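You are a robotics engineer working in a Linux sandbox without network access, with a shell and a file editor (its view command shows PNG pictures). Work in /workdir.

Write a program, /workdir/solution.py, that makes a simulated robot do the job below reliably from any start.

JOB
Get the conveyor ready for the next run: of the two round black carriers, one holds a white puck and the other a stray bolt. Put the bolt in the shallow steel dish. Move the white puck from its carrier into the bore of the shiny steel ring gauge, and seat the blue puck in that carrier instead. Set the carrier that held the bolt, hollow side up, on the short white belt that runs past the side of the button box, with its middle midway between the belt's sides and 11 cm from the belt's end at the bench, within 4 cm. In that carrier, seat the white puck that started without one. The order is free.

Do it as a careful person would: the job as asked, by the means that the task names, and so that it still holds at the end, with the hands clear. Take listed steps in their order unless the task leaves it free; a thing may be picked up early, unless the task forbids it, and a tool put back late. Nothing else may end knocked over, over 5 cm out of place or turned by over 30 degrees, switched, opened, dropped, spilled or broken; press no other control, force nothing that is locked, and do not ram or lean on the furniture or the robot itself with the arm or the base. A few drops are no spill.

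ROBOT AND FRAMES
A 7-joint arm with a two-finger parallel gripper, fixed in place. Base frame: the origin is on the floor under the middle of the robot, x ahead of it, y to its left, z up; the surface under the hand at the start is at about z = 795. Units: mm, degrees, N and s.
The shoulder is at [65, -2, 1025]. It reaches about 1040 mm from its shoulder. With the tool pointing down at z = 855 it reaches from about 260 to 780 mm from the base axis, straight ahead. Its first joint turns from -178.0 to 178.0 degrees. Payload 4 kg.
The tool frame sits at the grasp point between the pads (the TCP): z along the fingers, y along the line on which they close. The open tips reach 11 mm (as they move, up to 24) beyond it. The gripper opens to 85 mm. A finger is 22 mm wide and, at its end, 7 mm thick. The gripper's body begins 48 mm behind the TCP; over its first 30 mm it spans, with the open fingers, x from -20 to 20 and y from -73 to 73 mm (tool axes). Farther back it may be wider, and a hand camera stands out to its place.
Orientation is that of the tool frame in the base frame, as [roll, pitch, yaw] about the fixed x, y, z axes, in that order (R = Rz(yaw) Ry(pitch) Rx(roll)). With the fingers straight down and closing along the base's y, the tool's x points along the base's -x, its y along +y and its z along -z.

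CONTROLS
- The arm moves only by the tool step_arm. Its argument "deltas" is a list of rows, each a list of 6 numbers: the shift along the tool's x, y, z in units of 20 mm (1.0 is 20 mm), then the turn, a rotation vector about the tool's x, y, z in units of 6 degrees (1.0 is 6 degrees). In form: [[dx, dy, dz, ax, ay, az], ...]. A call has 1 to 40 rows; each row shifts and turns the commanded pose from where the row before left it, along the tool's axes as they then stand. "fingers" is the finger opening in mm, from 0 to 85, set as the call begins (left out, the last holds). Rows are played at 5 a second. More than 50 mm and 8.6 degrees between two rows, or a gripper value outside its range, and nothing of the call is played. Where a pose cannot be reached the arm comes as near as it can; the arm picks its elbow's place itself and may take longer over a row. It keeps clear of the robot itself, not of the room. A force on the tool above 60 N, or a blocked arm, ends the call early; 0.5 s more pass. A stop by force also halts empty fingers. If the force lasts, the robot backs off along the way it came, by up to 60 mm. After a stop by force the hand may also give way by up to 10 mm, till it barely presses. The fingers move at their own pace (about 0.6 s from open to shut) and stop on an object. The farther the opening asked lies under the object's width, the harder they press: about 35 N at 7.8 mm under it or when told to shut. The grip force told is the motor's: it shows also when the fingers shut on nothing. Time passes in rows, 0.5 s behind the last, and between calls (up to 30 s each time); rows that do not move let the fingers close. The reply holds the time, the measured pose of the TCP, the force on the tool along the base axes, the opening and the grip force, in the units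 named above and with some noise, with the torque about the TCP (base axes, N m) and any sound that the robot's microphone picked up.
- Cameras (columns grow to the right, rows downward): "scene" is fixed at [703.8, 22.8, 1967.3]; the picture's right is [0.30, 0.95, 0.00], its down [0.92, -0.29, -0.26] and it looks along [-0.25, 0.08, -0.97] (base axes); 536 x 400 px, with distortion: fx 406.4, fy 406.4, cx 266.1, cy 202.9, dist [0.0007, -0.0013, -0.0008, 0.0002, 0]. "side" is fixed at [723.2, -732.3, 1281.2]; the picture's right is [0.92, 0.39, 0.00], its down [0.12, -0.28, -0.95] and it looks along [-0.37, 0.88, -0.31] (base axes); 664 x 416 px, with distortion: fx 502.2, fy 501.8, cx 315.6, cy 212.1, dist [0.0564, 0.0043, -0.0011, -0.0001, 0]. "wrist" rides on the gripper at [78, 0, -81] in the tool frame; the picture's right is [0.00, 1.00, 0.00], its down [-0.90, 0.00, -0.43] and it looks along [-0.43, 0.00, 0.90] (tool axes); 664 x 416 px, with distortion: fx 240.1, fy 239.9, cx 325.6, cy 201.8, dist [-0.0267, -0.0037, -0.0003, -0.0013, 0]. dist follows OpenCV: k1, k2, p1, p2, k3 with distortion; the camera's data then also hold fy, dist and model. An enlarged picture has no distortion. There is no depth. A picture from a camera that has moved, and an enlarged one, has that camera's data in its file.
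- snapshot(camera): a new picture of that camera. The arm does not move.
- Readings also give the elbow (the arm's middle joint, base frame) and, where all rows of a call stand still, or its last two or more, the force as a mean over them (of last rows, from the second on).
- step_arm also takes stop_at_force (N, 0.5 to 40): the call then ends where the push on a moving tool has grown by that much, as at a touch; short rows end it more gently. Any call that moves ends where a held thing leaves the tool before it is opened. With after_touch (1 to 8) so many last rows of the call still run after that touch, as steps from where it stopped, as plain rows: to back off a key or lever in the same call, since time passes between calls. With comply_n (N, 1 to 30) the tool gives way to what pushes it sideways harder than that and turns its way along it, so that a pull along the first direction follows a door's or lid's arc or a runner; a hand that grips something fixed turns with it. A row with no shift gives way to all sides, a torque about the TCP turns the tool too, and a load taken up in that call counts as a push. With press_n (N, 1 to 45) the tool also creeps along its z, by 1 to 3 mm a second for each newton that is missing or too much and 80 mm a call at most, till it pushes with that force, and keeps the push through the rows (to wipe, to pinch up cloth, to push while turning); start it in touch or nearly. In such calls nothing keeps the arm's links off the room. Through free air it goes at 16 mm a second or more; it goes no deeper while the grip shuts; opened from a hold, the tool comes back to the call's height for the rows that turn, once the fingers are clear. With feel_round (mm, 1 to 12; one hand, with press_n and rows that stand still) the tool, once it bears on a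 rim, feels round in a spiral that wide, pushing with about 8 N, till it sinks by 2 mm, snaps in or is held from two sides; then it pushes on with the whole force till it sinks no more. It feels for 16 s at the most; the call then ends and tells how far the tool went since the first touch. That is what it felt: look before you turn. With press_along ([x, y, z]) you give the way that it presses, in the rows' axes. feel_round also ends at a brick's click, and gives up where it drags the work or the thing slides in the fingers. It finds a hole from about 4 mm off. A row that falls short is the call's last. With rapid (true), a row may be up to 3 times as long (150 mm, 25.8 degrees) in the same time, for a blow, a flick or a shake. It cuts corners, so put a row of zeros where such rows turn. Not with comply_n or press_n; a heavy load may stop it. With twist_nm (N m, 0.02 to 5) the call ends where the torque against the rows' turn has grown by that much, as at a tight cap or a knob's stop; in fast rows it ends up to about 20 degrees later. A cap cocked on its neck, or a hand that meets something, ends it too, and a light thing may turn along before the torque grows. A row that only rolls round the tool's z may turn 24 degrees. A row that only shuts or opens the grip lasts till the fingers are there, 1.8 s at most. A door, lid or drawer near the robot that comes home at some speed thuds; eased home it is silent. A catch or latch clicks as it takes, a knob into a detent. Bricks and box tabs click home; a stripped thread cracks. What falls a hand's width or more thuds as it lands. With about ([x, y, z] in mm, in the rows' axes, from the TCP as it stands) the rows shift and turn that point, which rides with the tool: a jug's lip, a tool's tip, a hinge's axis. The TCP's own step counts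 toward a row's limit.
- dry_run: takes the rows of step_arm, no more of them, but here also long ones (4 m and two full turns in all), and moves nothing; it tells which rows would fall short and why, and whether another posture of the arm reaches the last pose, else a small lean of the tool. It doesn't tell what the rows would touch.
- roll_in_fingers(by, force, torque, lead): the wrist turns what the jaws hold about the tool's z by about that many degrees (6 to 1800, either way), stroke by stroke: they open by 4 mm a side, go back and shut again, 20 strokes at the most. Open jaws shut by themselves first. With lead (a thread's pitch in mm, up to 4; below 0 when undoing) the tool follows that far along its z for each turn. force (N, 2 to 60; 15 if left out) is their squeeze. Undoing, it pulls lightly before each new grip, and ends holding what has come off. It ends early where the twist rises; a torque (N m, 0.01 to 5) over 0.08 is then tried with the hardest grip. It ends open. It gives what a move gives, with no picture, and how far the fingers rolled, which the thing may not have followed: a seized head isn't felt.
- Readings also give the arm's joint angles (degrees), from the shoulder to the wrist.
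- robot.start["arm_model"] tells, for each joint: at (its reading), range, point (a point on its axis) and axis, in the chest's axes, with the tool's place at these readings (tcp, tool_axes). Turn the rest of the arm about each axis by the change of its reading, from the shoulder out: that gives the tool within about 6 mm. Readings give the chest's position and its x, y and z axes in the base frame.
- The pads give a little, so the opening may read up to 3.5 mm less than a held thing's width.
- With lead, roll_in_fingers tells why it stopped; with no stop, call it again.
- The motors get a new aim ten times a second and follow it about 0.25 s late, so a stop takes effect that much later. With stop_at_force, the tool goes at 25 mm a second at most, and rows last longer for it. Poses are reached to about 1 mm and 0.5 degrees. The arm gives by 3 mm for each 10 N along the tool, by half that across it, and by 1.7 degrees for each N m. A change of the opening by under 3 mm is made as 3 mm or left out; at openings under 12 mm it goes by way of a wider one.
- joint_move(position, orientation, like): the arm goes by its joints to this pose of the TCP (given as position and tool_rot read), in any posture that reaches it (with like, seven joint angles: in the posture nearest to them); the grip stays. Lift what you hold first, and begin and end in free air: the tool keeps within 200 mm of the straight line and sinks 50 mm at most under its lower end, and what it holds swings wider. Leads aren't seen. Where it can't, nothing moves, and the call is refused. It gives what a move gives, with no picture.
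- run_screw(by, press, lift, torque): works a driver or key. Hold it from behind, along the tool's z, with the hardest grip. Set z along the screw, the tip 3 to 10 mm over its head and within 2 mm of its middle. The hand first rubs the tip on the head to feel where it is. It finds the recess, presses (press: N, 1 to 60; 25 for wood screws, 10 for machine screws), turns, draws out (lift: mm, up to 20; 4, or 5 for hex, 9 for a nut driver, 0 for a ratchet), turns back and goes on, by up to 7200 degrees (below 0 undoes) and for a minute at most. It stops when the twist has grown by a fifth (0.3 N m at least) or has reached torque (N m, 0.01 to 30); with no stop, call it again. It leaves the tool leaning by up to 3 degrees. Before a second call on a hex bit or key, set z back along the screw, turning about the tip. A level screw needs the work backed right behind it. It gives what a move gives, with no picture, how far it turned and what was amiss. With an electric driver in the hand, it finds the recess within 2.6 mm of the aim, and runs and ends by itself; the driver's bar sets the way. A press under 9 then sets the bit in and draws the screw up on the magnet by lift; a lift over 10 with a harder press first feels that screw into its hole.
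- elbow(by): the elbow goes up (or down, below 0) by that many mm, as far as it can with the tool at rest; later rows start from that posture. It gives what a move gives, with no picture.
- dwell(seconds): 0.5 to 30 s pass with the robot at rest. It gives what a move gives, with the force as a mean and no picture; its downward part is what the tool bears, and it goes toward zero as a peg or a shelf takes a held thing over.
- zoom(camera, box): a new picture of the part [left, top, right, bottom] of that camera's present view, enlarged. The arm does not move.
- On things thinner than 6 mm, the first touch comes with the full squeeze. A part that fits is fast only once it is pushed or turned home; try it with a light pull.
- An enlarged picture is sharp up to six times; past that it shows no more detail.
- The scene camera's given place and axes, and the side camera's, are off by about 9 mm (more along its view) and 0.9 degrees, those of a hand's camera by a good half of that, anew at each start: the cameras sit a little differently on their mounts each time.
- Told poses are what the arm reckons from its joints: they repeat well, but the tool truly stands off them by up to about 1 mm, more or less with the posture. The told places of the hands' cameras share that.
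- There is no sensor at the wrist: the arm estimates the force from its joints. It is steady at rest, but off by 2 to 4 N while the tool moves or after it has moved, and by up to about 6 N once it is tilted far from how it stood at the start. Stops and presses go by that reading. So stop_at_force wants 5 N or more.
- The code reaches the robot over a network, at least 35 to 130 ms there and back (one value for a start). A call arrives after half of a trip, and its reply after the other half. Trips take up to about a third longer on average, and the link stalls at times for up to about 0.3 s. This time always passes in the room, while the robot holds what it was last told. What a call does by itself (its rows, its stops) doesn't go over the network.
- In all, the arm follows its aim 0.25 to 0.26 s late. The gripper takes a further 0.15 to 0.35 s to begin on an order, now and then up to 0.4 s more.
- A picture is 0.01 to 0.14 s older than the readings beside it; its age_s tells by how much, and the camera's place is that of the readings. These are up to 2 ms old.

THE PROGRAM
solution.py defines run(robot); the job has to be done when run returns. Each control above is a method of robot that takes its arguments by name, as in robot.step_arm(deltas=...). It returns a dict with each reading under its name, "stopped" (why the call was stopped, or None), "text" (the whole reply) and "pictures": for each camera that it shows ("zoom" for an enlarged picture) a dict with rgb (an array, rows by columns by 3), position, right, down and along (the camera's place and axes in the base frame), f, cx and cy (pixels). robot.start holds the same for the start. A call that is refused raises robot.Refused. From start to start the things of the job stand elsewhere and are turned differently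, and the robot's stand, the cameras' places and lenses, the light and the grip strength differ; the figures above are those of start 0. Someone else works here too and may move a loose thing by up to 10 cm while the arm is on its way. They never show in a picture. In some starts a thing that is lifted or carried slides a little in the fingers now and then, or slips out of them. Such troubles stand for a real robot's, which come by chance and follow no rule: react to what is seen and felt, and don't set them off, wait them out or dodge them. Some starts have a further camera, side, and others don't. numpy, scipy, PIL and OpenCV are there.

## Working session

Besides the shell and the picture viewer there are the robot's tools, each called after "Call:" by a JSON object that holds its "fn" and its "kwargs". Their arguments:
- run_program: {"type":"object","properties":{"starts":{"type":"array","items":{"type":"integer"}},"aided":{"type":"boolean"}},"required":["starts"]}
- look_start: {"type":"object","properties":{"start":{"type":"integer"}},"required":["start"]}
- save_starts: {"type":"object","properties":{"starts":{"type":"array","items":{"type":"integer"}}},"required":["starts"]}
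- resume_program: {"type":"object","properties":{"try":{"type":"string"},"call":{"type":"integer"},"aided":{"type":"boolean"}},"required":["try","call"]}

Start 0 reads:
clock: 0.0
position: [174.1, 334.0, 1143.4]
tool_rot: [-179.9, 0.1, 179.8]
ft_force: [0.0, 0.0, 0.0]
torque: [0.0, 0.0, 0.0]
gripper_width: 85.2
grasp_force: 0.0
joint angles: [70.7, 5.4, -0.4, 83.0, 0.1, 91.7, 108.7]
elbow: [77.9, 34.7, 1444.1]
chest position: [0.2, -0.1, 1024.6]
chest axes: [[1.0, -0.0002, 0.0], [0.0002, 1.0, 0.0], [0.0, 0.0, 1.0]]
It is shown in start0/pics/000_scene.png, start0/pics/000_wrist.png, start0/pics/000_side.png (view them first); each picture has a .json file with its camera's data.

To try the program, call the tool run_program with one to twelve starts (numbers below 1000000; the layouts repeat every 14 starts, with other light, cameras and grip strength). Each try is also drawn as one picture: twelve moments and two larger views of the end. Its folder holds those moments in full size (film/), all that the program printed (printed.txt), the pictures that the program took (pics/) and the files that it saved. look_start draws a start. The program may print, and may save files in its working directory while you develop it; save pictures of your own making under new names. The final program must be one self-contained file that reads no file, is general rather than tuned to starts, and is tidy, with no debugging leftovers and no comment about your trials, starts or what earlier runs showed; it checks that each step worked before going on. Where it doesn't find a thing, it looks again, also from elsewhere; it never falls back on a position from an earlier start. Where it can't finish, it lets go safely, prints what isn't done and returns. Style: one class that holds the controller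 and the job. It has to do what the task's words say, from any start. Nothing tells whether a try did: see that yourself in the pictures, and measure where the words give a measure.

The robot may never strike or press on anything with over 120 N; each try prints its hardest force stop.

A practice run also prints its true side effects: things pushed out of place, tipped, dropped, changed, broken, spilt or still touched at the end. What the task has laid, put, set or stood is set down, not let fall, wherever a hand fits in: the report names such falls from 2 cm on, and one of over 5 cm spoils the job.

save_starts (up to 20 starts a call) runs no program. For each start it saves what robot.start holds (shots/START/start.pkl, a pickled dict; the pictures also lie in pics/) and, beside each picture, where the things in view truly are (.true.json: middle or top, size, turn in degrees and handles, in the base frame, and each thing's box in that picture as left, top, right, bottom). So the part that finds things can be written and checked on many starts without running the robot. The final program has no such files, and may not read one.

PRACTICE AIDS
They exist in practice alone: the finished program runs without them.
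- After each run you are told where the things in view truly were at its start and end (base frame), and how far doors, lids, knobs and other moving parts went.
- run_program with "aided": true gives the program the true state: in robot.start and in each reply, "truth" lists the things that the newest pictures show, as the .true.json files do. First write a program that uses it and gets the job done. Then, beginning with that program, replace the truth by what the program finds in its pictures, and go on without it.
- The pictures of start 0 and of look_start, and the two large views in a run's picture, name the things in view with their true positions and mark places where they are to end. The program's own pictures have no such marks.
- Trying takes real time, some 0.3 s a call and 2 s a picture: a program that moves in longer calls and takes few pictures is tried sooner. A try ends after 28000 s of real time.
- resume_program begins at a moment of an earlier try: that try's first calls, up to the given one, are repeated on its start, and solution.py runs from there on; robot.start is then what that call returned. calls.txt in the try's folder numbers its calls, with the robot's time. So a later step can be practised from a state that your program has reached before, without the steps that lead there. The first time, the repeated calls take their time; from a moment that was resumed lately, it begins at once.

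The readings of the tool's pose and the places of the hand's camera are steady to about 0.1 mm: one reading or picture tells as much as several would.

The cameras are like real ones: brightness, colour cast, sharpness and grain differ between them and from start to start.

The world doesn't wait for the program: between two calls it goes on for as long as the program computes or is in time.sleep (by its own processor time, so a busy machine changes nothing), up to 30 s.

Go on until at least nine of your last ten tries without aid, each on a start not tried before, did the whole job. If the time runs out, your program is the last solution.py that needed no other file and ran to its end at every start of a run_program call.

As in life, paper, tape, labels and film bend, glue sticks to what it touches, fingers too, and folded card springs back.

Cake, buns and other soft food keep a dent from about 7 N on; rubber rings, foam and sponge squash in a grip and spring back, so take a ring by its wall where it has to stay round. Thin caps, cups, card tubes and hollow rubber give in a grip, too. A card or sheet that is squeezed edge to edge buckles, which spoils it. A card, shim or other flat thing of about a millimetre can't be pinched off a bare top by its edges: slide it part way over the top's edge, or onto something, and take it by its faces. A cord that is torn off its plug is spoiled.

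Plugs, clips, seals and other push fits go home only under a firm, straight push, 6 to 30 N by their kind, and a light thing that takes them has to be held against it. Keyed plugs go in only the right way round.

```bash
cd /workdir; ls -laR . | head -50; for f in start0/pics/*.json; do echo $f; cat $f; echo; done; nproc; free -g; python3 -c "import numpy, scipy, cv2, PIL; print(numpy.__version__, scipy.__version__, cv2.__version__, PIL.__version__)"; pip list 2>/dev/null
```

```text
.:
total 16
drwxr-xr-x  4 agent agent 4096 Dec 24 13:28 .
drwxr-xr-x 22 root  root  4096 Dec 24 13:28 ..
drwxr-xr-x  2 agent agent 4096 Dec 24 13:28 pics
drwxr-xr-x  3 agent agent 4096 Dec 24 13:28 start0

./pics:
total 8
drwxr-xr-x 2 agent agent 4096 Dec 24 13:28 .
drwxr-xr-x 4 agent agent 4096 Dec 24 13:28 ..

./start0:
total 12
drwxr-xr-x 3 agent agent 4096 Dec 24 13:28 .
drwxr-xr-x 4 agent agent 4096 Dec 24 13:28 ..
drwxr-xr-x 2 agent agent 4096 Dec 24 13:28 pics

./start0/pics:
total 1112
drwxr-xr-x 2 agent agent   4096 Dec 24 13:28 .
drwxr-xr-x 3 agent agent   4096 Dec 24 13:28 ..
-rw-r--r-- 1 agent agent    272 Jan  1  1970 000_scene.json
-rw-r--r-- 1 agent agent 355299 Jan  1  1970 000_scene.png
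-rw-r--r-- 1 agent agent    272 Jan  1  1970 000_side.json
-rw-r--r-- 1 agent agent 430125 Jan  1  1970 000_side.png
-rw-r--r-- 1 agent agent    274 Jan  1  1970 000_wrist.json
-rw-r--r-- 1 agent agent 325394 Jan  1  1970 000_wrist.png
start0/pics/000_scene.json
{"position": [703.8, 22.8, 1967.3], "right": [0.3019, 0.9533, 0.0], "down": [0.9203, -0.2915, -0.261], "along": [-0.2488, 0.0788, -0.9653], "f": 406.4, "cx": 266.1, "cy": 202.9, "fy": 406.4, "dist": [0.0007, -0.0013, -0.0008, 0.0002, 0], "model": "radial", "age_s": 0.123}
start0/pics/000_side.json
{"position": [723.2, -732.3, 1281.2], "right": [0.9204, 0.391, 0.0], "down": [0.1205, -0.2835, -0.9514], "along": [-0.372, 0.8756, -0.308], "f": 502.2, "cx": 315.6, "cy": 212.1, "fy": 501.8, "dist": [0.0564, 0.0043, -0.0011, -0.0001, 0], "model": "radial", "age_s": 0.112}
start0/pics/000_wrist.json
{"position": [96.6, 334.4, 1224.8], "right": [0.0033, 1.0, -0.0018], "down": [0.9023, -0.0021, 0.4312], "along": [0.4312, -0.003, -0.9023], "f": 240.1, "cx": 325.6, "cy": 201.8, "fy": 239.9, "dist": [-0.0267, -0.0037, -0.0003, -0.0013, 0], "model": "radial", "age_s": 0.037}
2
               total        used        free      shared  buff/cache   available
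Mem:               3           0           3           0           0           3
Swap:              0           0           0
2.3.5 1.16.1 4.12.0 12.3.0
```

View /workdir/start0/pics/000_scene.png

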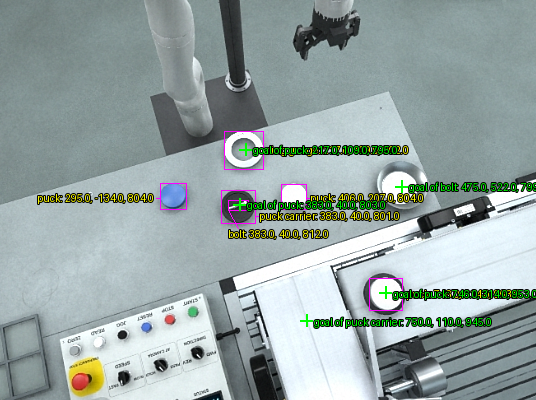

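View /workdir/start0/pics/000_wrist.png

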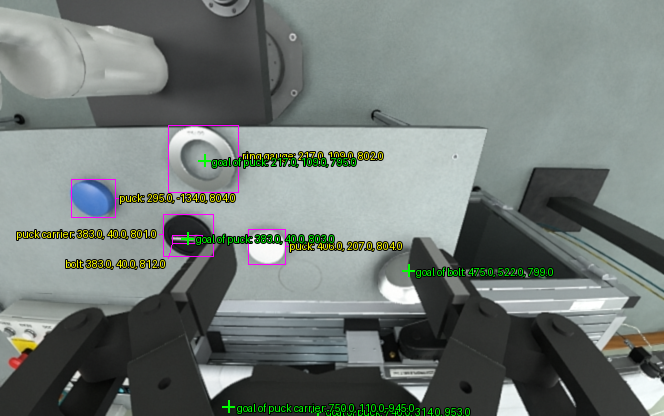

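View /workdir/start0/pics/000_side.png

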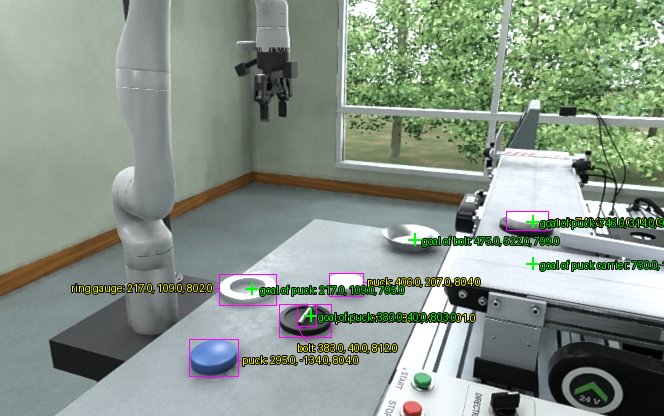

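Call:
{"fn": "save_starts", "kwargs": {"starts": [0,1,2,3,4,5,6,7,8,9,10,11,12,13,14,15,16,17,18,19]}}

```text
shots/0: start.pkl, pics/000_scene.true.json, pics/000_wrist.true.json, pics/000_side.true.json
shots/1: start.pkl, pics/000_scene.true.json, pics/000_wrist.true.json, pics/000_side.true.json
shots/2: start.pkl, pics/000_scene.true.json, pics/000_wrist.true.json, pics/000_side.true.json
shots/3: start.pkl, pics/000_scene.true.json, pics/000_wrist.true.json, pics/000_side.true.json
shots/4: start.pkl, pics/000_scene.true.json, pics/000_wrist.true.json, pics/000_side.true.json
shots/5: start.pkl, pics/000_scene.true.json, pics/000_wrist.true.json, pics/000_side.true.json
shots/6: start.pkl, pics/000_scene.true.json, pics/000_wrist.true.json, pics/000_side.true.json
shots/7: start.pkl, pics/000_scene.true.json, pics/000_wrist.true.json, pics/000_side.true.json
shots/8: start.pkl, pics/000_scene.true.json, pics/000_wrist.true.json, pics/000_side.true.json
shots/9: start.pkl, pics/000_scene.true.json, pics/000_wrist.true.json, pics/000_side.true.json
shots/10: start.pkl, pics/000_scene.true.json, pics/000_wrist.true.json, pics/000_side.true.json
shots/11: start.pkl, pics/000_scene.true.json, pics/000_wrist.true.json, pics/000_side.true.json
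shots/12: start.pkl, pics/000_scene.true.json, pics/000_wrist.true.json, pics/000_side.true.json
shots/13: start.pkl, pics/000_scene.true.json, pics/000_wrist.true.json, pics/000_side.true.json
shots/14: start.pkl, pics/000_scene.true.json, pics/000_wrist.true.json, pics/000_side.true.json
shots/15: start.pkl, pics/000_scene.true.json, pics/000_wrist.true.json, pics/000_side.true.json
shots/16: start.pkl, pics/000_scene.true.json, pics/000_wrist.true.json, pics/000_side.true.json
shots/17: start.pkl, pics/000_scene.true.json, pics/000_wrist.true.json, pics/000_side.true.json
shots/18: start.pkl, pics/000_scene.true.json, pics/000_wrist.true.json, pics/000_side.true.json
shots/19: start.pkl, pics/000_scene.true.json, pics/000_wrist.true.json, pics/000_side.true.json
```

```bash
cd /workdir; ls -R shots/0; for f in shots/0/pics/*.true.json; do echo $f; cat $f; echo; done; python3 -c "
import pickle
s=pickle.load(open('shots/0/start.pkl','rb'))
for k,v in s.items():
    if k=='pictures':
        for c,p in v.items(): print(c,{a:(b if a!='rgb' else b.shape) for a,b in p.items()})
    else: print(k,':',v)
"
```

```text
shots/0:
pics
start.pkl

shots/0/pics:
000_scene.json
000_scene.png
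000_scene.true.json
000_side.json
000_side.png
000_side.true.json
000_wrist.json
000_wrist.png
000_wrist.true.json
shots/0/pics/000_scene.true.json
{"time_s": 0.0, "things": [{"name": "bolt", "centre": [383.0, 40.0, 812.0], "size": [58.0, 20.0, 17.0], "yaw": -90.0, "tilt": 0, "foot_top_z": [803.0, 820.0], "box": [228, 200, 248, 210]}, {"name": "scrap dish", "top": [475.0, 522.0, 799.0], "size": [81.0, 81.0], "yaw": -97.0}, {"name": "puck", "centre": [746.0, 314.0, 963.0], "size": [76.0, 76.0, 19.0], "yaw": -90.0, "tilt": 0, "foot_top_z": [953.0, 972.0], "box": [369, 278, 402, 310]}, {"name": "ring gauge bore", "top": [217.0, 109.0, 795.0], "size": [76.0, 76.0], "yaw": -91.0}, {"name": "puck", "centre": [295.0, -134.0, 804.0], "size": [76.0, 76.0, 19.0], "yaw": 88.0, "tilt": 0, "foot_top_z": [795.0, 814.0], "box": [160, 183, 186, 209]}, {"name": "carrier", "top": [746.0, 314.0, 953.0], "size": [79.0, 79.0], "yaw": -90.0}, {"name": "puck carrier", "centre": [383.0, 40.0, 801.0], "size": [100.0, 100.0, 13.0], "yaw": -90.0, "tilt": 0, "foot_top_z": [795.0, 808.0], "box": [221, 190, 255, 223]}, {"name": "cross belt start", "top": [750.0, 110.0, 945.0], "size": [150.0, 150.0], "yaw": -90.0}, {"name": "puck", "centre": [406.0, 207.0, 804.0], "size": [76.0, 76.0, 19.0], "yaw": 146.0, "tilt": 0, "foot_top_z": [795.0, 814.0], "box": [281, 184, 306, 209]}, {"name": "carrier", "top": [383.0, 40.0, 803.0], "size": [79.0, 79.0], "yaw": -90.0}, {"name": "ring gauge", "centre": [217.0, 109.0, 802.0], "size": [120.0, 120.0, 14.0], "yaw": -91.0, "tilt": 0, "foot_top_z": [795.0, 809.0], "box": [224, 131, 263, 169]}]}
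shots/0/pics/000_side.true.json
{"time_s": 0.0, "things": [{"name": "bolt", "centre": [383.0, 40.0, 812.0], "size": [58.0, 20.0, 17.0], "yaw": -90.0, "tilt": 0, "foot_top_z": [803.0, 820.0], "box": [297, 304, 316, 326]}, {"name": "scrap dish", "top": [475.0, 522.0, 799.0], "size": [81.0, 81.0], "yaw": -97.0}, {"name": "puck", "centre": [746.0, 314.0, 963.0], "size": [76.0, 76.0, 19.0], "yaw": -90.0, "tilt": 0, "foot_top_z": [953.0, 972.0], "box": [506, 211, 548, 230]}, {"name": "ring gauge bore", "top": [217.0, 109.0, 795.0], "size": [76.0, 76.0], "yaw": -91.0}, {"name": "puck", "centre": [295.0, -134.0, 804.0], "size": [76.0, 76.0, 19.0], "yaw": 88.0, "tilt": 0, "foot_top_z": [795.0, 814.0], "box": [189, 339, 238, 376]}, {"name": "carrier", "top": [746.0, 314.0, 953.0], "size": [79.0, 79.0], "yaw": -90.0}, {"name": "puck carrier", "centre": [383.0, 40.0, 801.0], "size": [100.0, 100.0, 13.0], "yaw": -90.0, "tilt": 0, "foot_top_z": [795.0, 808.0], "box": [279, 304, 331, 337]}, {"name": "cross belt start", "top": [750.0, 110.0, 945.0], "size": [150.0, 150.0], "yaw": -90.0}, {"name": "puck", "centre": [406.0, 207.0, 804.0], "size": [76.0, 76.0, 19.0], "yaw": 146.0, "tilt": 0, "foot_top_z": [795.0, 814.0], "box": [329, 273, 363, 296]}, {"name": "carrier", "top": [383.0, 40.0, 803.0], "size": [79.0, 79.0], "yaw": -90.0}, {"name": "ring gauge", "centre": [217.0, 109.0, 802.0], "size": [120.0, 120.0, 14.0], "yaw": -91.0, "tilt": 0, "foot_top_z": [795.0, 809.0], "box": [219, 274, 276, 305]}]}
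shots/0/pics/000_wrist.true.json
{"time_s": 0.0, "things": [{"name": "bolt", "centre": [383.0, 40.0, 812.0], "size": [58.0, 20.0, 17.0], "yaw": -90.0, "tilt": 0, "foot_top_z": [803.0, 820.0], "box": [172, 235, 202, 243]}, {"name": "scrap dish", "top": [475.0, 522.0, 799.0], "size": [81.0, 81.0], "yaw": -97.0}, {"name": "puck", "centre": [746.0, 314.0, 963.0], "size": [76.0, 76.0, 19.0], "yaw": -90.0, "tilt": 0, "foot_top_z": [953.0, 972.0]}, {"name": "ring gauge bore", "top": [217.0, 109.0, 795.0], "size": [76.0, 76.0], "yaw": -91.0}, {"name": "puck", "centre": [295.0, -134.0, 804.0], "size": [76.0, 76.0, 19.0], "yaw": 88.0, "tilt": 0, "foot_top_z": [795.0, 814.0], "box": [71, 179, 115, 217]}, {"name": "carrier", "top": [746.0, 314.0, 953.0], "size": [79.0, 79.0], "yaw": -90.0}, {"name": "puck carrier", "centre": [383.0, 40.0, 801.0], "size": [100.0, 100.0, 13.0], "yaw": -90.0, "tilt": 0, "foot_top_z": [795.0, 808.0], "box": [163, 214, 213, 256]}, {"name": "cross belt start", "top": [750.0, 110.0, 945.0], "size": [150.0, 150.0], "yaw": -90.0}, {"name": "puck", "centre": [406.0, 207.0, 804.0], "size": [76.0, 76.0, 19.0], "yaw": 146.0, "tilt": 0, "foot_top_z": [795.0, 814.0], "box": [248, 229, 285, 264]}, {"name": "carrier", "top": [383.0, 40.0, 803.0], "size": [79.0, 79.0], "yaw": -90.0}, {"name": "ring gauge", "centre": [217.0, 109.0, 802.0], "size": [120.0, 120.0, 14.0], "yaw": -91.0, "tilt": 0, "foot_top_z": [795.0, 809.0], "box": [168, 125, 238, 192]}]}
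stopped : None
text : clock: 0.0
position: [174.1, 334.0, 1143.4]
tool_rot: [-179.9, 0.1, 179.8]
ft_force: [0.0, 0.0, 0.0]
torque: [0.0, 0.0, 0.0]
gripper_width: 85.2
grasp_force: 0.0
joint angles: [70.7, 5.4, -0.4, 83.0, 0.1, 91.7, 108.7]
elbow: [77.9, 34.7, 1444.1]
chest position: [0.2, -0.1, 1024.6]
chest axes: [[1.0, -0.0002, 0.0], [0.0002, 1.0, 0.0], [0.0, 0.0, 1.0]]
clock : 0.0
position : [174.1, 334.0, 1143.4]
tool_rot : [-179.9, 0.1, 179.8]
ft_force : [0.0, 0.0, 0.0]
torque : [0.0, 0.0, 0.0]
gripper_width : 85.2
grasp_force : 0.0
joint angles : [70.7, 5.4, -0.4, 83.0, 0.1, 91.7, 108.7]
elbow : [77.9, 34.7, 1444.1]
chest position : [0.2, -0.1, 1024.6]
chest axes : [[1.0, -0.0002, 0.0], [0.0002, 1.0, 0.0], [0.0, 0.0, 1.0]]
scene {'position': array([ 703.8,   22.8, 1967.3]), 'right': array([0.3019, 0.9533, 0.    ]), 'down': array([ 0.9203, -0.2915, -0.261 ]), 'along': array([-0.2488,  0.0788, -0.9653]), 'f': 406.4, 'cx': 266.1, 'cy': 202.9, 'fy': 406.4, 'dist': array([ 0.0007, -0.0013, -0.0008,  0.0002,  0.    ]), 'model': 'radial', 'age_s': 0.123, 'rgb': (400, 536, 3)}
wrist {'position': array([  96.6,  334.4, 1224.8]), 'right': array([ 0.0033,  1.    , -0.0018]), 'down': array([ 0.9023, -0.0021,  0.4312]), 'along': array([ 0.4312, -0.003 , -0.9023]), 'f': 240.1, 'cx': 325.6, 'cy': 201.8, 'fy': 239.9, 'dist': array([-0.0267, -0.0037, -0.0003, -0.0013,  0.    ]), 'model': 'radial', 'age_s': 0.037, 'rgb': (416, 664, 3)}
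side {'position': array([ 723.2, -732.3, 1281.2]), 'right': array([0.9204, 0.391 , 0.    ]), 'down': array([ 0.1205, -0.2835, -0.9514]), 'along': array([-0.372 ,  0.8756, -0.308 ]), 'f': 502.2, 'cx': 315.6, 'cy': 212.1, 'fy': 501.8, 'dist': array([ 0.0564,  0.0043, -0.0011, -0.0001,  0.    ]), 'model': 'radial', 'age_s': 0.112, 'rgb': (416, 664, 3)}
arm_model : {'at': [70.7, 5.37, -0.38, 82.98, 0.13, 91.75, 108.73], 'range': [[-175.0, 175.0], [-126.0, 126.0], [-175.0, 175.0], [2.0, 145.0], [-175.0, 175.0], [-117.0, 117.0], [-175.0, 175.0]], 'point': [[60.0, 0.0, -128.4], [65.1, -1.8, 0.0], [77.6, 14.7, 209.5], [78.1, 35.3, 418.9], [139.6, 234.5, 424.9], [173.8, 334.7, 428.0], [173.8, 334.4, 260.5]], 'axis': [[0.0, 0.0, 1.0], [-0.9438, 0.3304, 0.0], [-0.0309, -0.0883, -0.9956], [-0.946, 0.3243, 0.0006], [-0.3242, -0.9456, -0.0287], [-0.9459, 0.3243, -0.0016], [-0.0009, 0.0021, 1.0]], 'slides': [False, False, False, False, False, False, False], 'tcp': [173.9, 334.1, 118.5], 'tool_axes': [[-1.0, 0.0035, -0.0009], [0.0035, 1.0, -0.0021], [0.0009, -0.0021, -1.0]]}
```

```bash
cd /workdir; cat > summ.py <<'E'
import pickle,json,glob,sys
import numpy as np
for i in range(20):
    s=pickle.load(open(f'shots/{i}/start.pkl','rb'))
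    print('==',i,s['position'],s['tool_rot'],s['chest position'],s['arm_model']['point'][1], list(s['pictures']))
    p=s['pictures']['scene']; print('   scene',p['position'],p['along'],p['f'],p['rgb'].shape, 'wrist', s['pictures']['wrist']['f'], s['pictures']['wrist']['rgb'].shape)
    seen={}
    for f in glob.glob(f'shots/{i}/pics/*.true.json'):
        for t in json.load(open(f))['things']:
            c=tuple(t.get('centre',t.get('top')))
            seen[(t['name'],c)]=t
    for k in sorted(seen):
        t=seen[k]; print('     ',k,t['size'],t['yaw'],t.get('tilt'))
E
python3 summ.py
```

```text
== 0 [174.1, 334.0, 1143.4] [-179.9, 0.1, 179.8] [0.2, -0.1, 1024.6] [65.1, -1.8, 0.0] ['scene', 'wrist', 'side']
   scene [ 703.8   22.8 1967.3] [-0.2488  0.0788 -0.9653] 406.4 (400, 536, 3) wrist 240.1 (416, 664, 3)
      ('bolt', (383.0, 40.0, 812.0)) [58.0, 20.0, 17.0] -90.0 0
      ('carrier', (383.0, 40.0, 803.0)) [79.0, 79.0] -90.0 None
      ('carrier', (746.0, 314.0, 953.0)) [79.0, 79.0] -90.0 None
      ('cross belt start', (750.0, 110.0, 945.0)) [150.0, 150.0] -90.0 None
      ('puck', (295.0, -134.0, 804.0)) [76.0, 76.0, 19.0] 88.0 0
      ('puck', (406.0, 207.0, 804.0)) [76.0, 76.0, 19.0] 146.0 0
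      ('puck', (746.0, 314.0, 963.0)) [76.0, 76.0, 19.0] -90.0 0
      ('puck carrier', (383.0, 40.0, 801.0)) [100.0, 100.0, 13.0] -90.0 0
      ('ring gauge', (217.0, 109.0, 802.0)) [120.0, 120.0, 14.0] -91.0 0
      ('ring gauge bore', (217.0, 109.0, 795.0)) [76.0, 76.0] -91.0 None
      ('scrap dish', (475.0, 522.0, 799.0)) [81.0, 81.0] -97.0 None
== 1 [341.2, 157.8, 1172.5] [-180.0, 0.0, 180.0] [0.0, 0.2, 1024.6] [61.5, -5.2, 0.0] ['scene', 'wrist', 'side']
   scene [ 636.5   85.8 1974.4] [-0.136   0.0444 -0.9897] 450.6 (400, 536, 3) wrist 240.1 (416, 664, 3)
      ('bolt', (385.0, 90.0, 812.0)) [58.0, 20.0, 17.0] -90.0 0
      ('carrier', (385.0, 90.0, 803.0)) [79.0, 79.0] -90.0 None
      ('carrier', (746.0, 364.0, 953.0)) [79.0, 79.0] -90.0 None
      ('cross belt start', (750.0, 160.0, 945.0)) [150.0, 150.0] -90.0 None
      ('puck', (278.0, -57.0, 804.0)) [76.0, 76.0, 19.0] 14.0 0
      ('puck', (467.0, 369.0, 804.0)) [76.0, 76.0, 19.0] 111.0 0
      ('puck', (746.0, 364.0, 963.0)) [76.0, 76.0, 19.0] -90.0 0
      ('puck carrier', (385.0, 90.0, 801.0)) [100.0, 100.0, 13.0] -90.0 0
      ('ring gauge', (315.0, 290.0, 802.0)) [120.0, 120.0, 14.0] 140.0 0
      ('ring gauge bore', (315.0, 290.0, 795.0)) [76.0, 76.0] 140.0 None
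      ('scrap dish', (492.0, 530.0, 799.0)) [81.0, 81.0] 92.0 None
== 2 [150.9, 344.6, 1143.5] [-180.0, 0.0, -180.0] [-0.2, -0.0, 1024.8] [65.2, -1.4, 0.0] ['scene', 'wrist', 'side']
   scene [ 835.   180.3 1915.4] [-0.36   -0.0043 -0.933 ] 427.2 (400, 536, 3) wrist 240.1 (416, 664, 3)
      ('bolt', (440.0, 90.0, 812.0)) [58.0, 20.0, 17.0] -90.0 0
      ('carrier', (440.0, 90.0, 803.0)) [79.0, 79.0] -90.0 None
      ('carrier', (746.0, 364.0, 953.0)) [79.0, 79.0] -90.0 None
      ('cross belt start', (750.0, 160.0, 945.0)) [150.0, 150.0] -90.0 None
      ('puck', (366.0, -88.0, 804.0)) [76.0, 76.0, 19.0] -87.0 0
      ('puck', (425.0, 212.0, 804.0)) [76.0, 76.0, 19.0] 36.0 0
      ('puck', (746.0, 364.0, 963.0)) [76.0, 76.0, 19.0] -90.0 0
      ('puck carrier', (440.0, 90.0, 801.0)) [100.0, 100.0, 13.0] -90.0 0
      ('ring gauge', (249.0, 226.0, 802.0)) [120.0, 120.0, 14.0] -118.0 0
      ('ring gauge bore', (249.0, 226.0, 795.0)) [76.0, 76.0] -118.0 None
      ('scrap dish', (480.0, 531.0, 799.0)) [81.0, 81.0] 68.0 None
== 3 [392.9, 237.8, 1143.4] [-180.0, 0.0, -180.0] [0.1, 0.0, 1024.9] [62.2, -4.9, 0.0] ['scene', 'wrist', 'side']
   scene [ 818.1  542.7 2215.9] [-0.2297 -0.2729 -0.9342] 539.3 (400, 536, 3) wrist 240.1 (416, 664, 3)
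      ('bolt', (463.0, 90.0, 812.0)) [58.0, 20.0, 17.0] -90.0 0
      ('carrier', (463.0, 90.0, 803.0)) [79.0, 79.0] -90.0 None
      ('carrier', (796.0, 364.0, 953.0)) [79.0, 79.0] -90.0 None
      ('cross belt start', (800.0, 160.0, 945.0)) [150.0, 150.0] -90.0 None
      ('plain steel dish', (421.0, 515.0, 811.0)) [150.0, 146.0, 32.0] -35.0 0
      ('puck', (356.0, 102.0, 804.0)) [76.0, 76.0, 19.0] -90.0 0
      ('puck', (532.0, 263.0, 804.0)) [76.0, 76.0, 19.0] 75.0 0
      ('puck', (796.0, 364.0, 963.0)) [76.0, 76.0, 19.0] -90.0 0
      ('puck carrier', (463.0, 90.0, 801.0)) [100.0, 100.0, 13.0] -90.0 0
      ('ring gauge', (312.0, 222.0, 802.0)) [120.0, 120.0, 14.0] -172.0 0
      ('ring gauge bore', (312.0, 222.0, 795.0)) [76.0, 76.0] -172.0 None
      ('scrap dish', (421.0, 515.0, 799.0)) [81.0, 81.0] -35.0 None
== 4 [405.2, 216.9, 1194.5] [180.0, 0.0, 180.0] [-0.0, 0.1, 1024.9] [62.1, -5.0, 0.0] ['scene', 'wrist', 'side']
   scene [ 641.4   20.7 1893.1] [-0.1291  0.1615 -0.9784] 465.4 (400, 536, 3) wrist 240.1 (416, 664, 3)
      ('bolt', (391.0, 90.0, 812.0)) [58.0, 20.0, 17.0] -90.0 0
      ('carrier', (391.0, 90.0, 803.0)) [79.0, 79.0] -90.0 None
      ('carrier', (746.0, 364.0, 953.0)) [79.0, 79.0] -90.0 None
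      ('cross belt start', (750.0, 160.0, 945.0)) [150.0, 150.0] -90.0 None
      ('puck', (213.0, 127.0, 804.0)) [76.0, 76.0, 19.0] 46.0 0
      ('puck', (545.0, 98.0, 804.0)) [76.0, 76.0, 19.0] 4.0 0
      ('puck', (746.0, 364.0, 963.0)) [76.0, 76.0, 19.0] -90.0 0
      ('puck carrier', (391.0, 90.0, 801.0)) [100.0, 100.0, 13.0] -90.0 0
      ('puck carrier', (746.0, 364.0, 952.0)) [100.0, 100.0, 13.0] -90.0 0
      ('ring gauge', (390.0, 266.0, 802.0)) [120.0, 120.0, 14.0] 55.0 0
      ('ring gauge bore', (390.0, 266.0, 795.0)) [76.0, 76.0] 55.0 None
      ('scrap dish', (449.0, 530.0, 799.0)) [81.0, 81.0] 58.0 None
== 5 [399.1, 228.5, 1143.6] [-180.0, 0.0, 179.9] [0.0, 0.0, 1024.9] [62.1, -5.0, 0.0] ['scene', 'wrist', 'side']
   scene [ 773.8  272.7 1859.9] [-0.3356 -0.0939 -0.9373] 412.3 (400, 536, 3) wrist 240.1 (416, 664, 3)
      ('bolt', (387.0, 40.0, 812.0)) [58.0, 20.0, 17.0] -90.0 0
      ('carrier', (387.0, 40.0, 803.0)) [79.0, 79.0] -90.0 None
      ('carrier', (746.0, 314.0, 953.0)) [79.0, 79.0] -90.0 None
      ('cross belt start', (750.0, 110.0, 945.0)) [150.0, 150.0] -90.0 None
      ('plain steel dish', (327.0, 428.0, 811.0)) [150.0, 146.0, 32.0] -86.0 0
      ('puck', (406.0, -82.0, 804.0)) [76.0, 76.0, 19.0] -98.0 0
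      ('puck', (503.0, 148.0, 804.0)) [76.0, 76.0, 19.0] -77.0 0
      ('puck', (746.0, 314.0, 963.0)) [76.0, 76.0, 19.0] -90.0 0
      ('puck carrier', (387.0, 40.0, 801.0)) [100.0, 100.0, 13.0] -90.0 0
      ('puck carrier', (746.0, 314.0, 952.0)) [100.0, 100.0, 13.0] -90.0 0
      ('ring gauge', (239.0, 70.0, 802.0)) [120.0, 120.0, 14.0] 59.0 0
      ('ring gauge bore', (239.0, 70.0, 795.0)) [76.0, 76.0] 59.0 None
      ('scrap dish', (327.0, 428.0, 799.0)) [81.0, 81.0] -86.0 None
== 6 [349.8, 229.8, 1186.1] [180.0, 0.0, -180.0] [-0.1, 0.1, 1024.7] [63.3, -4.2, 0.0] ['scene', 'wrist', 'side']
   scene [ 843.5   40.1 1917.3] [-0.2863  0.0939 -0.9535] 476.5 (400, 536, 3) wrist 240.1 (416, 664, 3)
      ('bolt', (545.0, 135.0, 812.0)) [58.0, 20.0, 17.0] -90.0 0
      ('carrier', (545.0, 135.0, 803.0)) [79.0, 79.0] -90.0 None
      ('carrier', (796.0, 364.0, 953.0)) [79.0, 79.0] -90.0 None
      ('cross belt start', (800.0, 160.0, 945.0)) [150.0, 150.0] -90.0 None
      ('puck', (398.0, -90.0, 804.0)) [76.0, 76.0, 19.0] -81.0 0
      ('puck', (560.0, 242.0, 804.0)) [76.0, 76.0, 19.0] -161.0 0
      ('puck', (796.0, 364.0, 963.0)) [76.0, 76.0, 19.0] -90.0 0
      ('puck carrier', (545.0, 135.0, 801.0)) [100.0, 100.0, 13.0] -90.0 0
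      ('ring gauge', (336.0, 387.0, 802.0)) [120.0, 120.0, 14.0] -64.0 0
      ('ring gauge bore', (336.0, 387.0, 795.0)) [76.0, 76.0] -64.0 None
      ('scrap dish', (536.0, 515.0, 799.0)) [81.0, 81.0] -127.0 None
== 7 [261.1, 270.9, 1191.6] [179.9, 0.0, 179.9] [-0.0, -0.0, 1024.8] [64.3, -3.2, 0.0] ['scene', 'wrist', 'side']
   scene [ 614.2  224.5 1976.4] [-0.1447 -0.0114 -0.9894] 367.7 (400, 536, 3) wrist 240.1 (416, 664, 3)
      ('bolt', (473.0, 90.0, 812.0)) [58.0, 20.0, 17.0] -90.0 0
      ('carrier', (473.0, 90.0, 803.0)) [79.0, 79.0] -90.0 None
      ('carrier', (796.0, 364.0, 953.0)) [79.0, 79.0] -90.0 None
      ('cross belt start', (800.0, 160.0, 945.0)) [150.0, 150.0] -90.0 None
      ('puck', (327.0, 24.0, 804.0)) [76.0, 76.0, 19.0] -63.0 0
      ('puck', (426.0, 228.0, 804.0)) [76.0, 76.0, 19.0] -89.0 0
      ('puck', (796.0, 364.0, 963.0)) [76.0, 76.0, 19.0] -90.0 0
      ('puck carrier', (473.0, 90.0, 801.0)) [100.0, 100.0, 13.0] -90.0 0
      ('ring gauge', (273.0, 225.0, 802.0)) [120.0, 120.0, 14.0] -119.0 0
      ('ring gauge bore', (273.0, 225.0, 795.0)) [76.0, 76.0] -119.0 None
      ('scrap dish', (528.0, 560.0, 799.0)) [81.0, 81.0] -166.0 None
== 8 [376.0, -23.5, 1143.4] [180.0, 0.1, -180.0] [-0.0, 0.1, 1024.7] [55.4, 2.7, 0.0] ['scene', 'wrist', 'side']
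   scene [ 599.   264.6 1919. ] [-0.0994 -0.0511 -0.9937] 364.9 (400, 536, 3) wrist 240.1 (416, 664, 3)
      ('bolt', (452.0, 40.0, 812.0)) [58.0, 20.0, 17.0] -90.0 0
      ('carrier', (452.0, 40.0, 803.0)) [79.0, 79.0] -90.0 None
      ('carrier', (796.0, 314.0, 953.0)) [79.0, 79.0] -90.0 None
      ('cross belt start', (800.0, 110.0, 945.0)) [150.0, 150.0] -90.0 None
      ('puck', (333.0, 81.0, 804.0)) [76.0, 76.0, 19.0] 96.0 0
      ('puck', (541.0, 404.0, 804.0)) [76.0, 76.0, 19.0] 154.0 0
      ('puck', (796.0, 314.0, 963.0)) [76.0, 76.0, 19.0] -90.0 0
      ('puck carrier', (452.0, 40.0, 801.0)) [100.0, 100.0, 13.0] -90.0 0
      ('ring gauge', (315.0, 214.0, 802.0)) [120.0, 120.0, 14.0] -110.0 0
      ('ring gauge bore', (315.0, 214.0, 795.0)) [76.0, 76.0] -110.0 None
      ('scrap dish', (303.0, 465.0, 799.0)) [81.0, 81.0] 21.0 NoneTraceback (most recent call last):
  File "/workdir/summ.py", line 13, in <module>
    t=seen[k]; print('     ',k,t['size'],t['yaw'],t.get('tilt'))
                               ~^^^^^^^^
KeyError: 'size'
```

```bash
cd /workdir; mkdir -p my; python3 -c "
import pickle,cv2,numpy as np
for cam,n,cols in (('scene',20,3),):
    ims=[]
    for i in range(n):
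        s=pickle.load(open(f'shots/{i}/start.pkl','rb'))
        im=s['pictures'][cam]['rgb'][:,:,::-1].copy()
        cv2.putText(im,str(i),(5,25),0,0.9,(0,0,255),2)
        ims.append(cv2.resize(im,(536,400)))
    while len(ims)%9: ims.append(ims[0]*0)
    for k in range(0,len(ims),9):
        cv2.imwrite(f'my/{cam}_{k//9}.png',np.vstack([np.hstack(ims[k+r*3:k+r*3+3]) for r in range(3)]))
"
```

```text
(no output)
```

```bash
cd /workdir; sed -i "s/t\['size'\],t\['yaw'\]/t.get('size',t),t.get('yaw')/; s/range(20)/range(9,20)/" summ.py; python3 summ.py | grep -v "'carrier'\|gauge bore"
```

```text
== 9 [447.1, -105.0, 1143.0] [180.0, -0.1, -180.0] [0.2, -0.0, 1024.9] [60.9, -5.3, 0.0] ['scene', 'wrist', 'side']
   scene [ 409.1  -12.3 1996.4] [-0.003   0.0567 -0.9984] 457.5 (400, 536, 3) wrist 240.1 (416, 664, 3)
      ('bolt', (385.0, -10.0, 812.0)) [58.0, 20.0, 17.0] -90.0 0
      ('camera hold switch', (740.0, -315.0, 881.0)) {'name': 'camera hold switch', 'centre': [740.0, -315.0, 881.0], 'handles': [[740.0, -315.0, 887.0]], 'moves': 'turns', 'axis': [0.0, 0.0, -1.0], 'pivot': [740.0, -315.0, 865.0], 'now': -30.0, 'shut_open': [-30.0, 30.0], 'box': [394, 353, 408, 366]} None None
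      ('cross belt start', (750.0, 60.0, 945.0)) [150.0, 150.0] -90.0 None
      ('direction switch', (740.0, -220.0, 881.0)) {'name': 'direction switch', 'centre': [740.0, -220.0, 881.0], 'handles': [[740.0, -220.0, 887.0]], 'moves': 'turns', 'axis': [0.0, 0.0, -1.0], 'pivot': [740.0, -220.0, 865.0], 'now': -30.0, 'shut_open': [-30.0, 30.0], 'box': [394, 313, 410, 325]} None None
      ('jog button', (639.0, -391.0, 874.0)) {'name': 'jog button', 'centre': [639.0, -391.0, 874.0], 'handles': [[639.0, -391.0, 878.0]], 'moves': 'slides', 'axis': [0.0, 0.0, -1.0], 'now': -0.0, 'shut_open': [0.0, 4.0], 'box': [353, 383, 362, 394]} None None
      ('puck', (237.0, -191.0, 804.0)) [76.0, 76.0, 19.0] 75.0 0
      ('puck', (527.0, 160.0, 804.0)) [76.0, 76.0, 19.0] 46.0 0
      ('puck', (746.0, 264.0, 963.0)) [76.0, 76.0, 19.0] -90.0 0
      ('puck carrier', (385.0, -10.0, 801.0)) [100.0, 100.0, 13.0] -90.0 0
      ('reset button', (639.0, -329.0, 874.0)) {'name': 'reset button', 'centre': [639.0, -329.0, 874.0], 'handles': [[639.0, -329.0, 878.0]], 'moves': 'slides', 'axis': [0.0, 0.0, -1.0], 'now': -0.0, 'shut_open': [0.0, 4.0], 'box': [353, 357, 363, 367]} None None
      ('scrap dish', (379.0, 363.0, 799.0)) [81.0, 81.0] 127.0 None
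      ('start button', (639.0, -205.0, 874.0)) {'name': 'start button', 'centre': [639.0, -205.0, 874.0], 'handles': [[639.0, -205.0, 878.0]], 'moves': 'slides', 'axis': [0.0, 0.0, -1.0], 'now': -0.0, 'shut_open': [0.0, 4.0], 'box': [355, 306, 365, 316]} None None
      ('stop button', (639.0, -267.0, 874.0)) {'name': 'stop button', 'centre': [639.0, -267.0, 874.0], 'handles': [[639.0, -267.0, 878.0]], 'moves': 'slides', 'axis': [0.0, 0.0, -1.0], 'now': -0.0, 'shut_open': [0.0, 4.0], 'box': [354, 332, 364, 342]} None None
== 10 [323.6, 313.6, 1188.1] [180.0, 0.0, -180.0] [0.1, 0.1, 1024.7] [64.1, -3.4, 0.0] ['scene', 'wrist', 'side']
   scene [ 381.2  210.7 2031.7] [ 0.0828 -0.0804 -0.9933] 395.5 (400, 536, 3) wrist 240.1 (416, 664, 3)
      ('bolt', (450.0, 90.0, 812.0)) [58.0, 20.0, 17.0] -90.0 0
      ('cross belt start', (750.0, 160.0, 945.0)) [150.0, 150.0] -90.0 None
      ('puck', (320.0, -148.0, 804.0)) [76.0, 76.0, 19.0] 31.0 0
      ('puck', (529.0, 417.0, 804.0)) [76.0, 76.0, 19.0] -119.0 0
      ('puck', (746.0, 364.0, 963.0)) [76.0, 76.0, 19.0] -90.0 0
      ('puck carrier', (450.0, 90.0, 801.0)) [100.0, 100.0, 13.0] -90.0 0
      ('ring gauge', (393.0, 387.0, 802.0)) [120.0, 120.0, 14.0] 95.0 0
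      ('scrap dish', (349.0, 568.0, 799.0)) [81.0, 81.0] 95.0 None
== 11 [375.8, 15.2, 1187.1] [-180.0, 0.0, 180.0] [-0.1, -0.2, 1024.8] [64.9, 2.2, 0.0] ['scene', 'wrist', 'side']
   scene [ 646.3  323.5 1940.1] [-0.1634 -0.1973 -0.9666] 449.0 (400, 536, 3) wrist 240.1 (416, 664, 3)
      ('bolt', (406.0, 40.0, 812.0)) [58.0, 20.0, 17.0] -90.0 0
      ('cross belt start', (750.0, 110.0, 945.0)) [150.0, 150.0] -90.0 None
      ('puck', (396.0, -92.0, 804.0)) [76.0, 76.0, 19.0] -133.0 0
      ('puck', (518.0, 217.0, 804.0)) [76.0, 76.0, 19.0] -111.0 0
      ('puck', (746.0, 314.0, 963.0)) [76.0, 76.0, 19.0] -90.0 0
      ('puck carrier', (406.0, 40.0, 801.0)) [100.0, 100.0, 13.0] -90.0 0
      ('scrap dish', (461.0, 504.0, 799.0)) [81.0, 81.0] -42.0 None
      ('start button', (639.0, -155.0, 874.0)) {'name': 'start button', 'centre': [639.0, -155.0, 874.0], 'handles': [[639.0, -155.0, 878.0]], 'moves': 'slides', 'axis': [0.0, 0.0, -1.0], 'now': -0.0, 'shut_open': [0.0, 4.0], 'box': [144, 163, 154, 172]} None None
== 12 [193.1, 322.9, 1143.7] [180.0, 0.0, -180.0] [-0.1, 0.0, 1024.8] [64.9, -2.1, 0.0] ['scene', 'wrist', 'side']
   scene [ 342.4  257.5 1984.3] [ 0.1094 -0.1792 -0.9777] 315.7 (400, 536, 3) wrist 240.1 (416, 664, 3)
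      ('bolt', (386.0, 40.0, 812.0)) [58.0, 20.0, 17.0] -90.0 0
      ('cross belt start', (750.0, 110.0, 945.0)) [150.0, 150.0] -90.0 None
      ('plain steel dish', (349.0, 537.0, 811.0)) [150.0, 146.0, 32.0] 155.0 0
      ('puck', (340.0, -87.0, 804.0)) [76.0, 76.0, 19.0] 60.0 0
      ('puck', (538.0, 234.0, 804.0)) [76.0, 76.0, 19.0] -151.0 0
      ('puck', (746.0, 314.0, 963.0)) [76.0, 76.0, 19.0] -90.0 0
      ('puck carrier', (386.0, 40.0, 801.0)) [100.0, 100.0, 13.0] -90.0 0
      ('ring gauge', (252.0, 205.0, 802.0)) [120.0, 120.0, 14.0] 99.0 0
      ('scrap dish', (349.0, 537.0, 799.0)) [81.0, 81.0] 155.0 None
== 13 [447.9, -15.0, 1144.0] [179.9, 0.2, 179.8] [-0.0, -0.1, 1024.8] [64.5, 3.0, 0.0] ['scene', 'wrist', 'side']
   scene [ 449.5  147.6 2065. ] [-0.0576  0.0291 -0.9979] 422.1 (400, 536, 3) wrist 240.1 (416, 664, 3)
      ('bolt', (404.0, 140.0, 812.0)) [58.0, 20.0, 17.0] -90.0 0
      ('camera hold switch', (740.0, -165.0, 881.0)) {'name': 'camera hold switch', 'centre': [740.0, -165.0, 881.0], 'handles': [[740.0, -165.0, 887.0]], 'moves': 'turns', 'axis': [0.0, 0.0, -1.0], 'pivot': [740.0, -165.0, 865.0], 'now': -30.0, 'shut_open': [-30.0, 30.0], 'box': [206, 376, 218, 389]} None None
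      ('cross belt start', (750.0, 210.0, 945.0)) [150.0, 150.0] -90.0 None
      ('direction switch', (740.0, -70.0, 881.0)) {'name': 'direction switch', 'centre': [740.0, -70.0, 881.0], 'handles': [[740.0, -70.0, 887.0]], 'moves': 'turns', 'axis': [0.0, 0.0, -1.0], 'pivot': [740.0, -70.0, 865.0], 'now': -30.0, 'shut_open': [-30.0, 30.0], 'box': [238, 360, 250, 372]} None None
      ('jog button', (639.0, -241.0, 874.0)) {'name': 'jog button', 'centre': [639.0, -241.0, 874.0], 'handles': [[639.0, -241.0, 878.0]], 'moves': 'slides', 'axis': [0.0, 0.0, -1.0], 'now': -0.0, 'shut_open': [0.0, 4.0], 'box': [167, 357, 176, 366]} None None
      ('puck', (270.0, -101.0, 804.0)) [76.0, 76.0, 19.0] 12.0 0
      ('puck', (496.0, 338.0, 804.0)) [76.0, 76.0, 19.0] -56.0 0
      ('puck', (746.0, 414.0, 963.0)) [76.0, 76.0, 19.0] -90.0 0
      ('puck carrier', (404.0, 140.0, 801.0)) [100.0, 100.0, 13.0] -90.0 0
      ('reset button', (639.0, -179.0, 874.0)) {'name': 'reset button', 'centre': [639.0, -179.0, 874.0], 'handles': [[639.0, -179.0, 878.0]], 'moves': 'slides', 'axis': [0.0, 0.0, -1.0], 'now': -0.0, 'shut_open': [0.0, 4.0], 'box': [188, 346, 196, 355]} None None
      ('scrap dish', (354.0, 639.0, 799.0)) [81.0, 81.0] -139.0 None
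      ('start button', (639.0, -55.0, 874.0)) {'name': 'start button', 'centre': [639.0, -55.0, 874.0], 'handles': [[639.0, -55.0, 878.0]], 'moves': 'slides', 'axis': [0.0, 0.0, -1.0], 'now': -0.0, 'shut_open': [0.0, 4.0], 'box': [228, 325, 236, 334]} None None
      ('stop button', (639.0, -117.0, 874.0)) {'name': 'stop button', 'centre': [639.0, -117.0, 874.0], 'handles': [[639.0, -117.0, 878.0]], 'moves': 'slides', 'axis': [0.0, 0.0, -1.0], 'now': -0.0, 'shut_open': [0.0, 4.0], 'box': [208, 335, 217, 344]} None None
== 14 [342.3, 156.2, 1144.0] [-180.0, 0.1, 180.0] [-0.1, -0.0, 1024.7] [61.4, -5.2, 0.0] ['scene', 'wrist', 'side']
   scene [ 452.7   35.9 2005.4] [-0.0462  0.1244 -0.9912] 436.5 (400, 536, 3) wrist 240.1 (416, 664, 3)
      ('bolt', (383.0, 40.0, 812.0)) [58.0, 20.0, 17.0] -90.0 0
      ('cross belt start', (750.0, 110.0, 945.0)) [150.0, 150.0] -90.0 None
      ('puck', (295.0, -134.0, 804.0)) [76.0, 76.0, 19.0] 88.0 0
      ('puck', (406.0, 207.0, 804.0)) [76.0, 76.0, 19.0] 146.0 0
      ('puck', (746.0, 314.0, 963.0)) [76.0, 76.0, 19.0] -90.0 0
      ('puck carrier', (383.0, 40.0, 801.0)) [100.0, 100.0, 13.0] -90.0 0
      ('ring gauge', (217.0, 109.0, 802.0)) [120.0, 120.0, 14.0] -91.0 0
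      ('scrap dish', (475.0, 522.0, 799.0)) [81.0, 81.0] -97.0 None
== 15 [341.4, 158.2, 1143.5] [180.0, 0.0, -180.0] [-0.1, 0.1, 1024.8] [61.9, -5.0, 0.0] ['scene', 'wrist', 'side']
   scene [ 465.9 -187.  1919.4] [-0.0679  0.3575 -0.9314] 449.0 (400, 536, 3) wrist 240.1 (416, 664, 3)
      ('bolt', (385.0, 90.0, 812.0)) [58.0, 20.0, 17.0] -90.0 0
      ('cross belt start', (750.0, 160.0, 945.0)) [150.0, 150.0] -90.0 None
      ('puck', (278.0, -57.0, 804.0)) [76.0, 76.0, 19.0] 14.0 0
      ('puck', (467.0, 369.0, 804.0)) [76.0, 76.0, 19.0] 111.0 0
      ('puck', (746.0, 364.0, 963.0)) [76.0, 76.0, 19.0] -90.0 0
      ('puck carrier', (385.0, 90.0, 801.0)) [100.0, 100.0, 13.0] -90.0 0
      ('ring gauge', (315.0, 290.0, 802.0)) [120.0, 120.0, 14.0] 140.0 0
      ('scrap dish', (492.0, 530.0, 799.0)) [81.0, 81.0] 92.0 None
== 16 [337.5, 166.3, 1143.4] [-179.9, 0.0, 179.9] [0.1, 0.0, 1024.8] [62.0, -5.0, 0.0] ['scene', 'wrist', 'side']
   scene [ 736.6  301.4 1943.6] [-0.2958 -0.0773 -0.9521] 417.4 (400, 536, 3) wrist 240.1 (416, 664, 3)
      ('bolt', (440.0, 90.0, 812.0)) [58.0, 20.0, 17.0] -90.0 0
      ('cross belt start', (750.0, 160.0, 945.0)) [150.0, 150.0] -90.0 None
      ('puck', (366.0, -88.0, 804.0)) [76.0, 76.0, 19.0] -87.0 0
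      ('puck', (425.0, 212.0, 804.0)) [76.0, 76.0, 19.0] 36.0 0
      ('puck', (746.0, 364.0, 963.0)) [76.0, 76.0, 19.0] -90.0 0
      ('puck carrier', (440.0, 90.0, 801.0)) [100.0, 100.0, 13.0] -90.0 0
      ('ring gauge', (249.0, 226.0, 802.0)) [120.0, 120.0, 14.0] -118.0 0
      ('scrap dish', (480.0, 531.0, 799.0)) [81.0, 81.0] 68.0 None
== 17 [258.2, 273.8, 1143.5] [-180.0, 0.1, 179.8] [0.2, -0.0, 1024.8] [64.3, -3.2, 0.0] ['scene', 'wrist', 'side']
   scene [ 840.2  223.  1866.8] [-0.3186  0.0054 -0.9479] 378.2 (400, 536, 3) wrist 240.1 (416, 664, 3)
      ('bolt', (463.0, 90.0, 812.0)) [58.0, 20.0, 17.0] -90.0 0
      ('cross belt start', (800.0, 160.0, 945.0)) [150.0, 150.0] -90.0 None
      ('plain steel dish', (421.0, 515.0, 811.0)) [150.0, 146.0, 32.0] -35.0 0
      ('puck', (356.0, 102.0, 804.0)) [76.0, 76.0, 19.0] -90.0 0
      ('puck', (532.0, 263.0, 804.0)) [76.0, 76.0, 19.0] 75.0 0
      ('puck', (796.0, 364.0, 963.0)) [76.0, 76.0, 19.0] -90.0 0
      ('puck carrier', (463.0, 90.0, 801.0)) [100.0, 100.0, 13.0] -90.0 0
      ('ring gauge', (312.0, 222.0, 802.0)) [120.0, 120.0, 14.0] -172.0 0
      ('scrap dish', (421.0, 515.0, 799.0)) [81.0, 81.0] -35.0 None
== 18 [350.1, 137.6, 1168.7] [180.0, -0.1, -180.0] [-0.0, -0.0, 1024.6] [60.9, -5.3, 0.0] ['scene', 'wrist', 'side']
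   scene [ 485.5 -145.1 2235.9] [-0.0195  0.297  -0.9547] 539.3 (400, 536, 3) wrist 240.1 (416, 664, 3)
      ('bolt', (391.0, 90.0, 812.0)) [58.0, 20.0, 17.0] -90.0 0
      ('cross belt start', (750.0, 160.0, 945.0)) [150.0, 150.0] -90.0 None
      ('puck', (213.0, 127.0, 804.0)) [76.0, 76.0, 19.0] 46.0 0
      ('puck', (545.0, 98.0, 804.0)) [76.0, 76.0, 19.0] 4.0 0
      ('puck', (746.0, 364.0, 963.0)) [76.0, 76.0, 19.0] -90.0 0
      ('puck carrier', (391.0, 90.0, 801.0)) [100.0, 100.0, 13.0] -90.0 0
      ('ring gauge', (390.0, 266.0, 802.0)) [120.0, 120.0, 14.0] 55.0 0
      ('scrap dish', (449.0, 530.0, 799.0)) [81.0, 81.0] 58.0 None
== 19 [370.0, 69.8, 1143.0] [-180.0, 0.0, 180.0] [-0.1, -0.1, 1024.9] [64.8, 2.5, 0.0] ['scene', 'wrist', 'side']
   scene [ 676.6  396.2 1861.8] [-0.1985 -0.2899 -0.9362] 452.3 (400, 536, 3) wrist 240.1 (416, 664, 3)
      ('bolt', (387.0, 40.0, 812.0)) [58.0, 20.0, 17.0] -90.0 0
      ('cross belt start', (750.0, 110.0, 945.0)) [150.0, 150.0] -90.0 None
      ('puck', (406.0, -82.0, 804.0)) [76.0, 76.0, 19.0] -98.0 0
      ('puck', (503.0, 148.0, 804.0)) [76.0, 76.0, 19.0] -77.0 0
      ('puck', (746.0, 314.0, 963.0)) [76.0, 76.0, 19.0] -90.0 0
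      ('puck carrier', (387.0, 40.0, 801.0)) [100.0, 100.0, 13.0] -90.0 0
      ('ring gauge', (239.0, 70.0, 802.0)) [120.0, 120.0, 14.0] 59.0 0
      ('scrap dish', (327.0, 428.0, 799.0)) [81.0, 81.0] -86.0 None
      ('start button', (639.0, -155.0, 874.0)) {'name': 'start button', 'centre': [639.0, -155.0, 874.0], 'handles': [[639.0, -155.0, 878.0]], 'moves': 'slides', 'axis': [0.0, 0.0, -1.0], 'now': -0.0, 'shut_open': [0.0, 4.0], 'box': [153, 166, 163, 176]} None None
```

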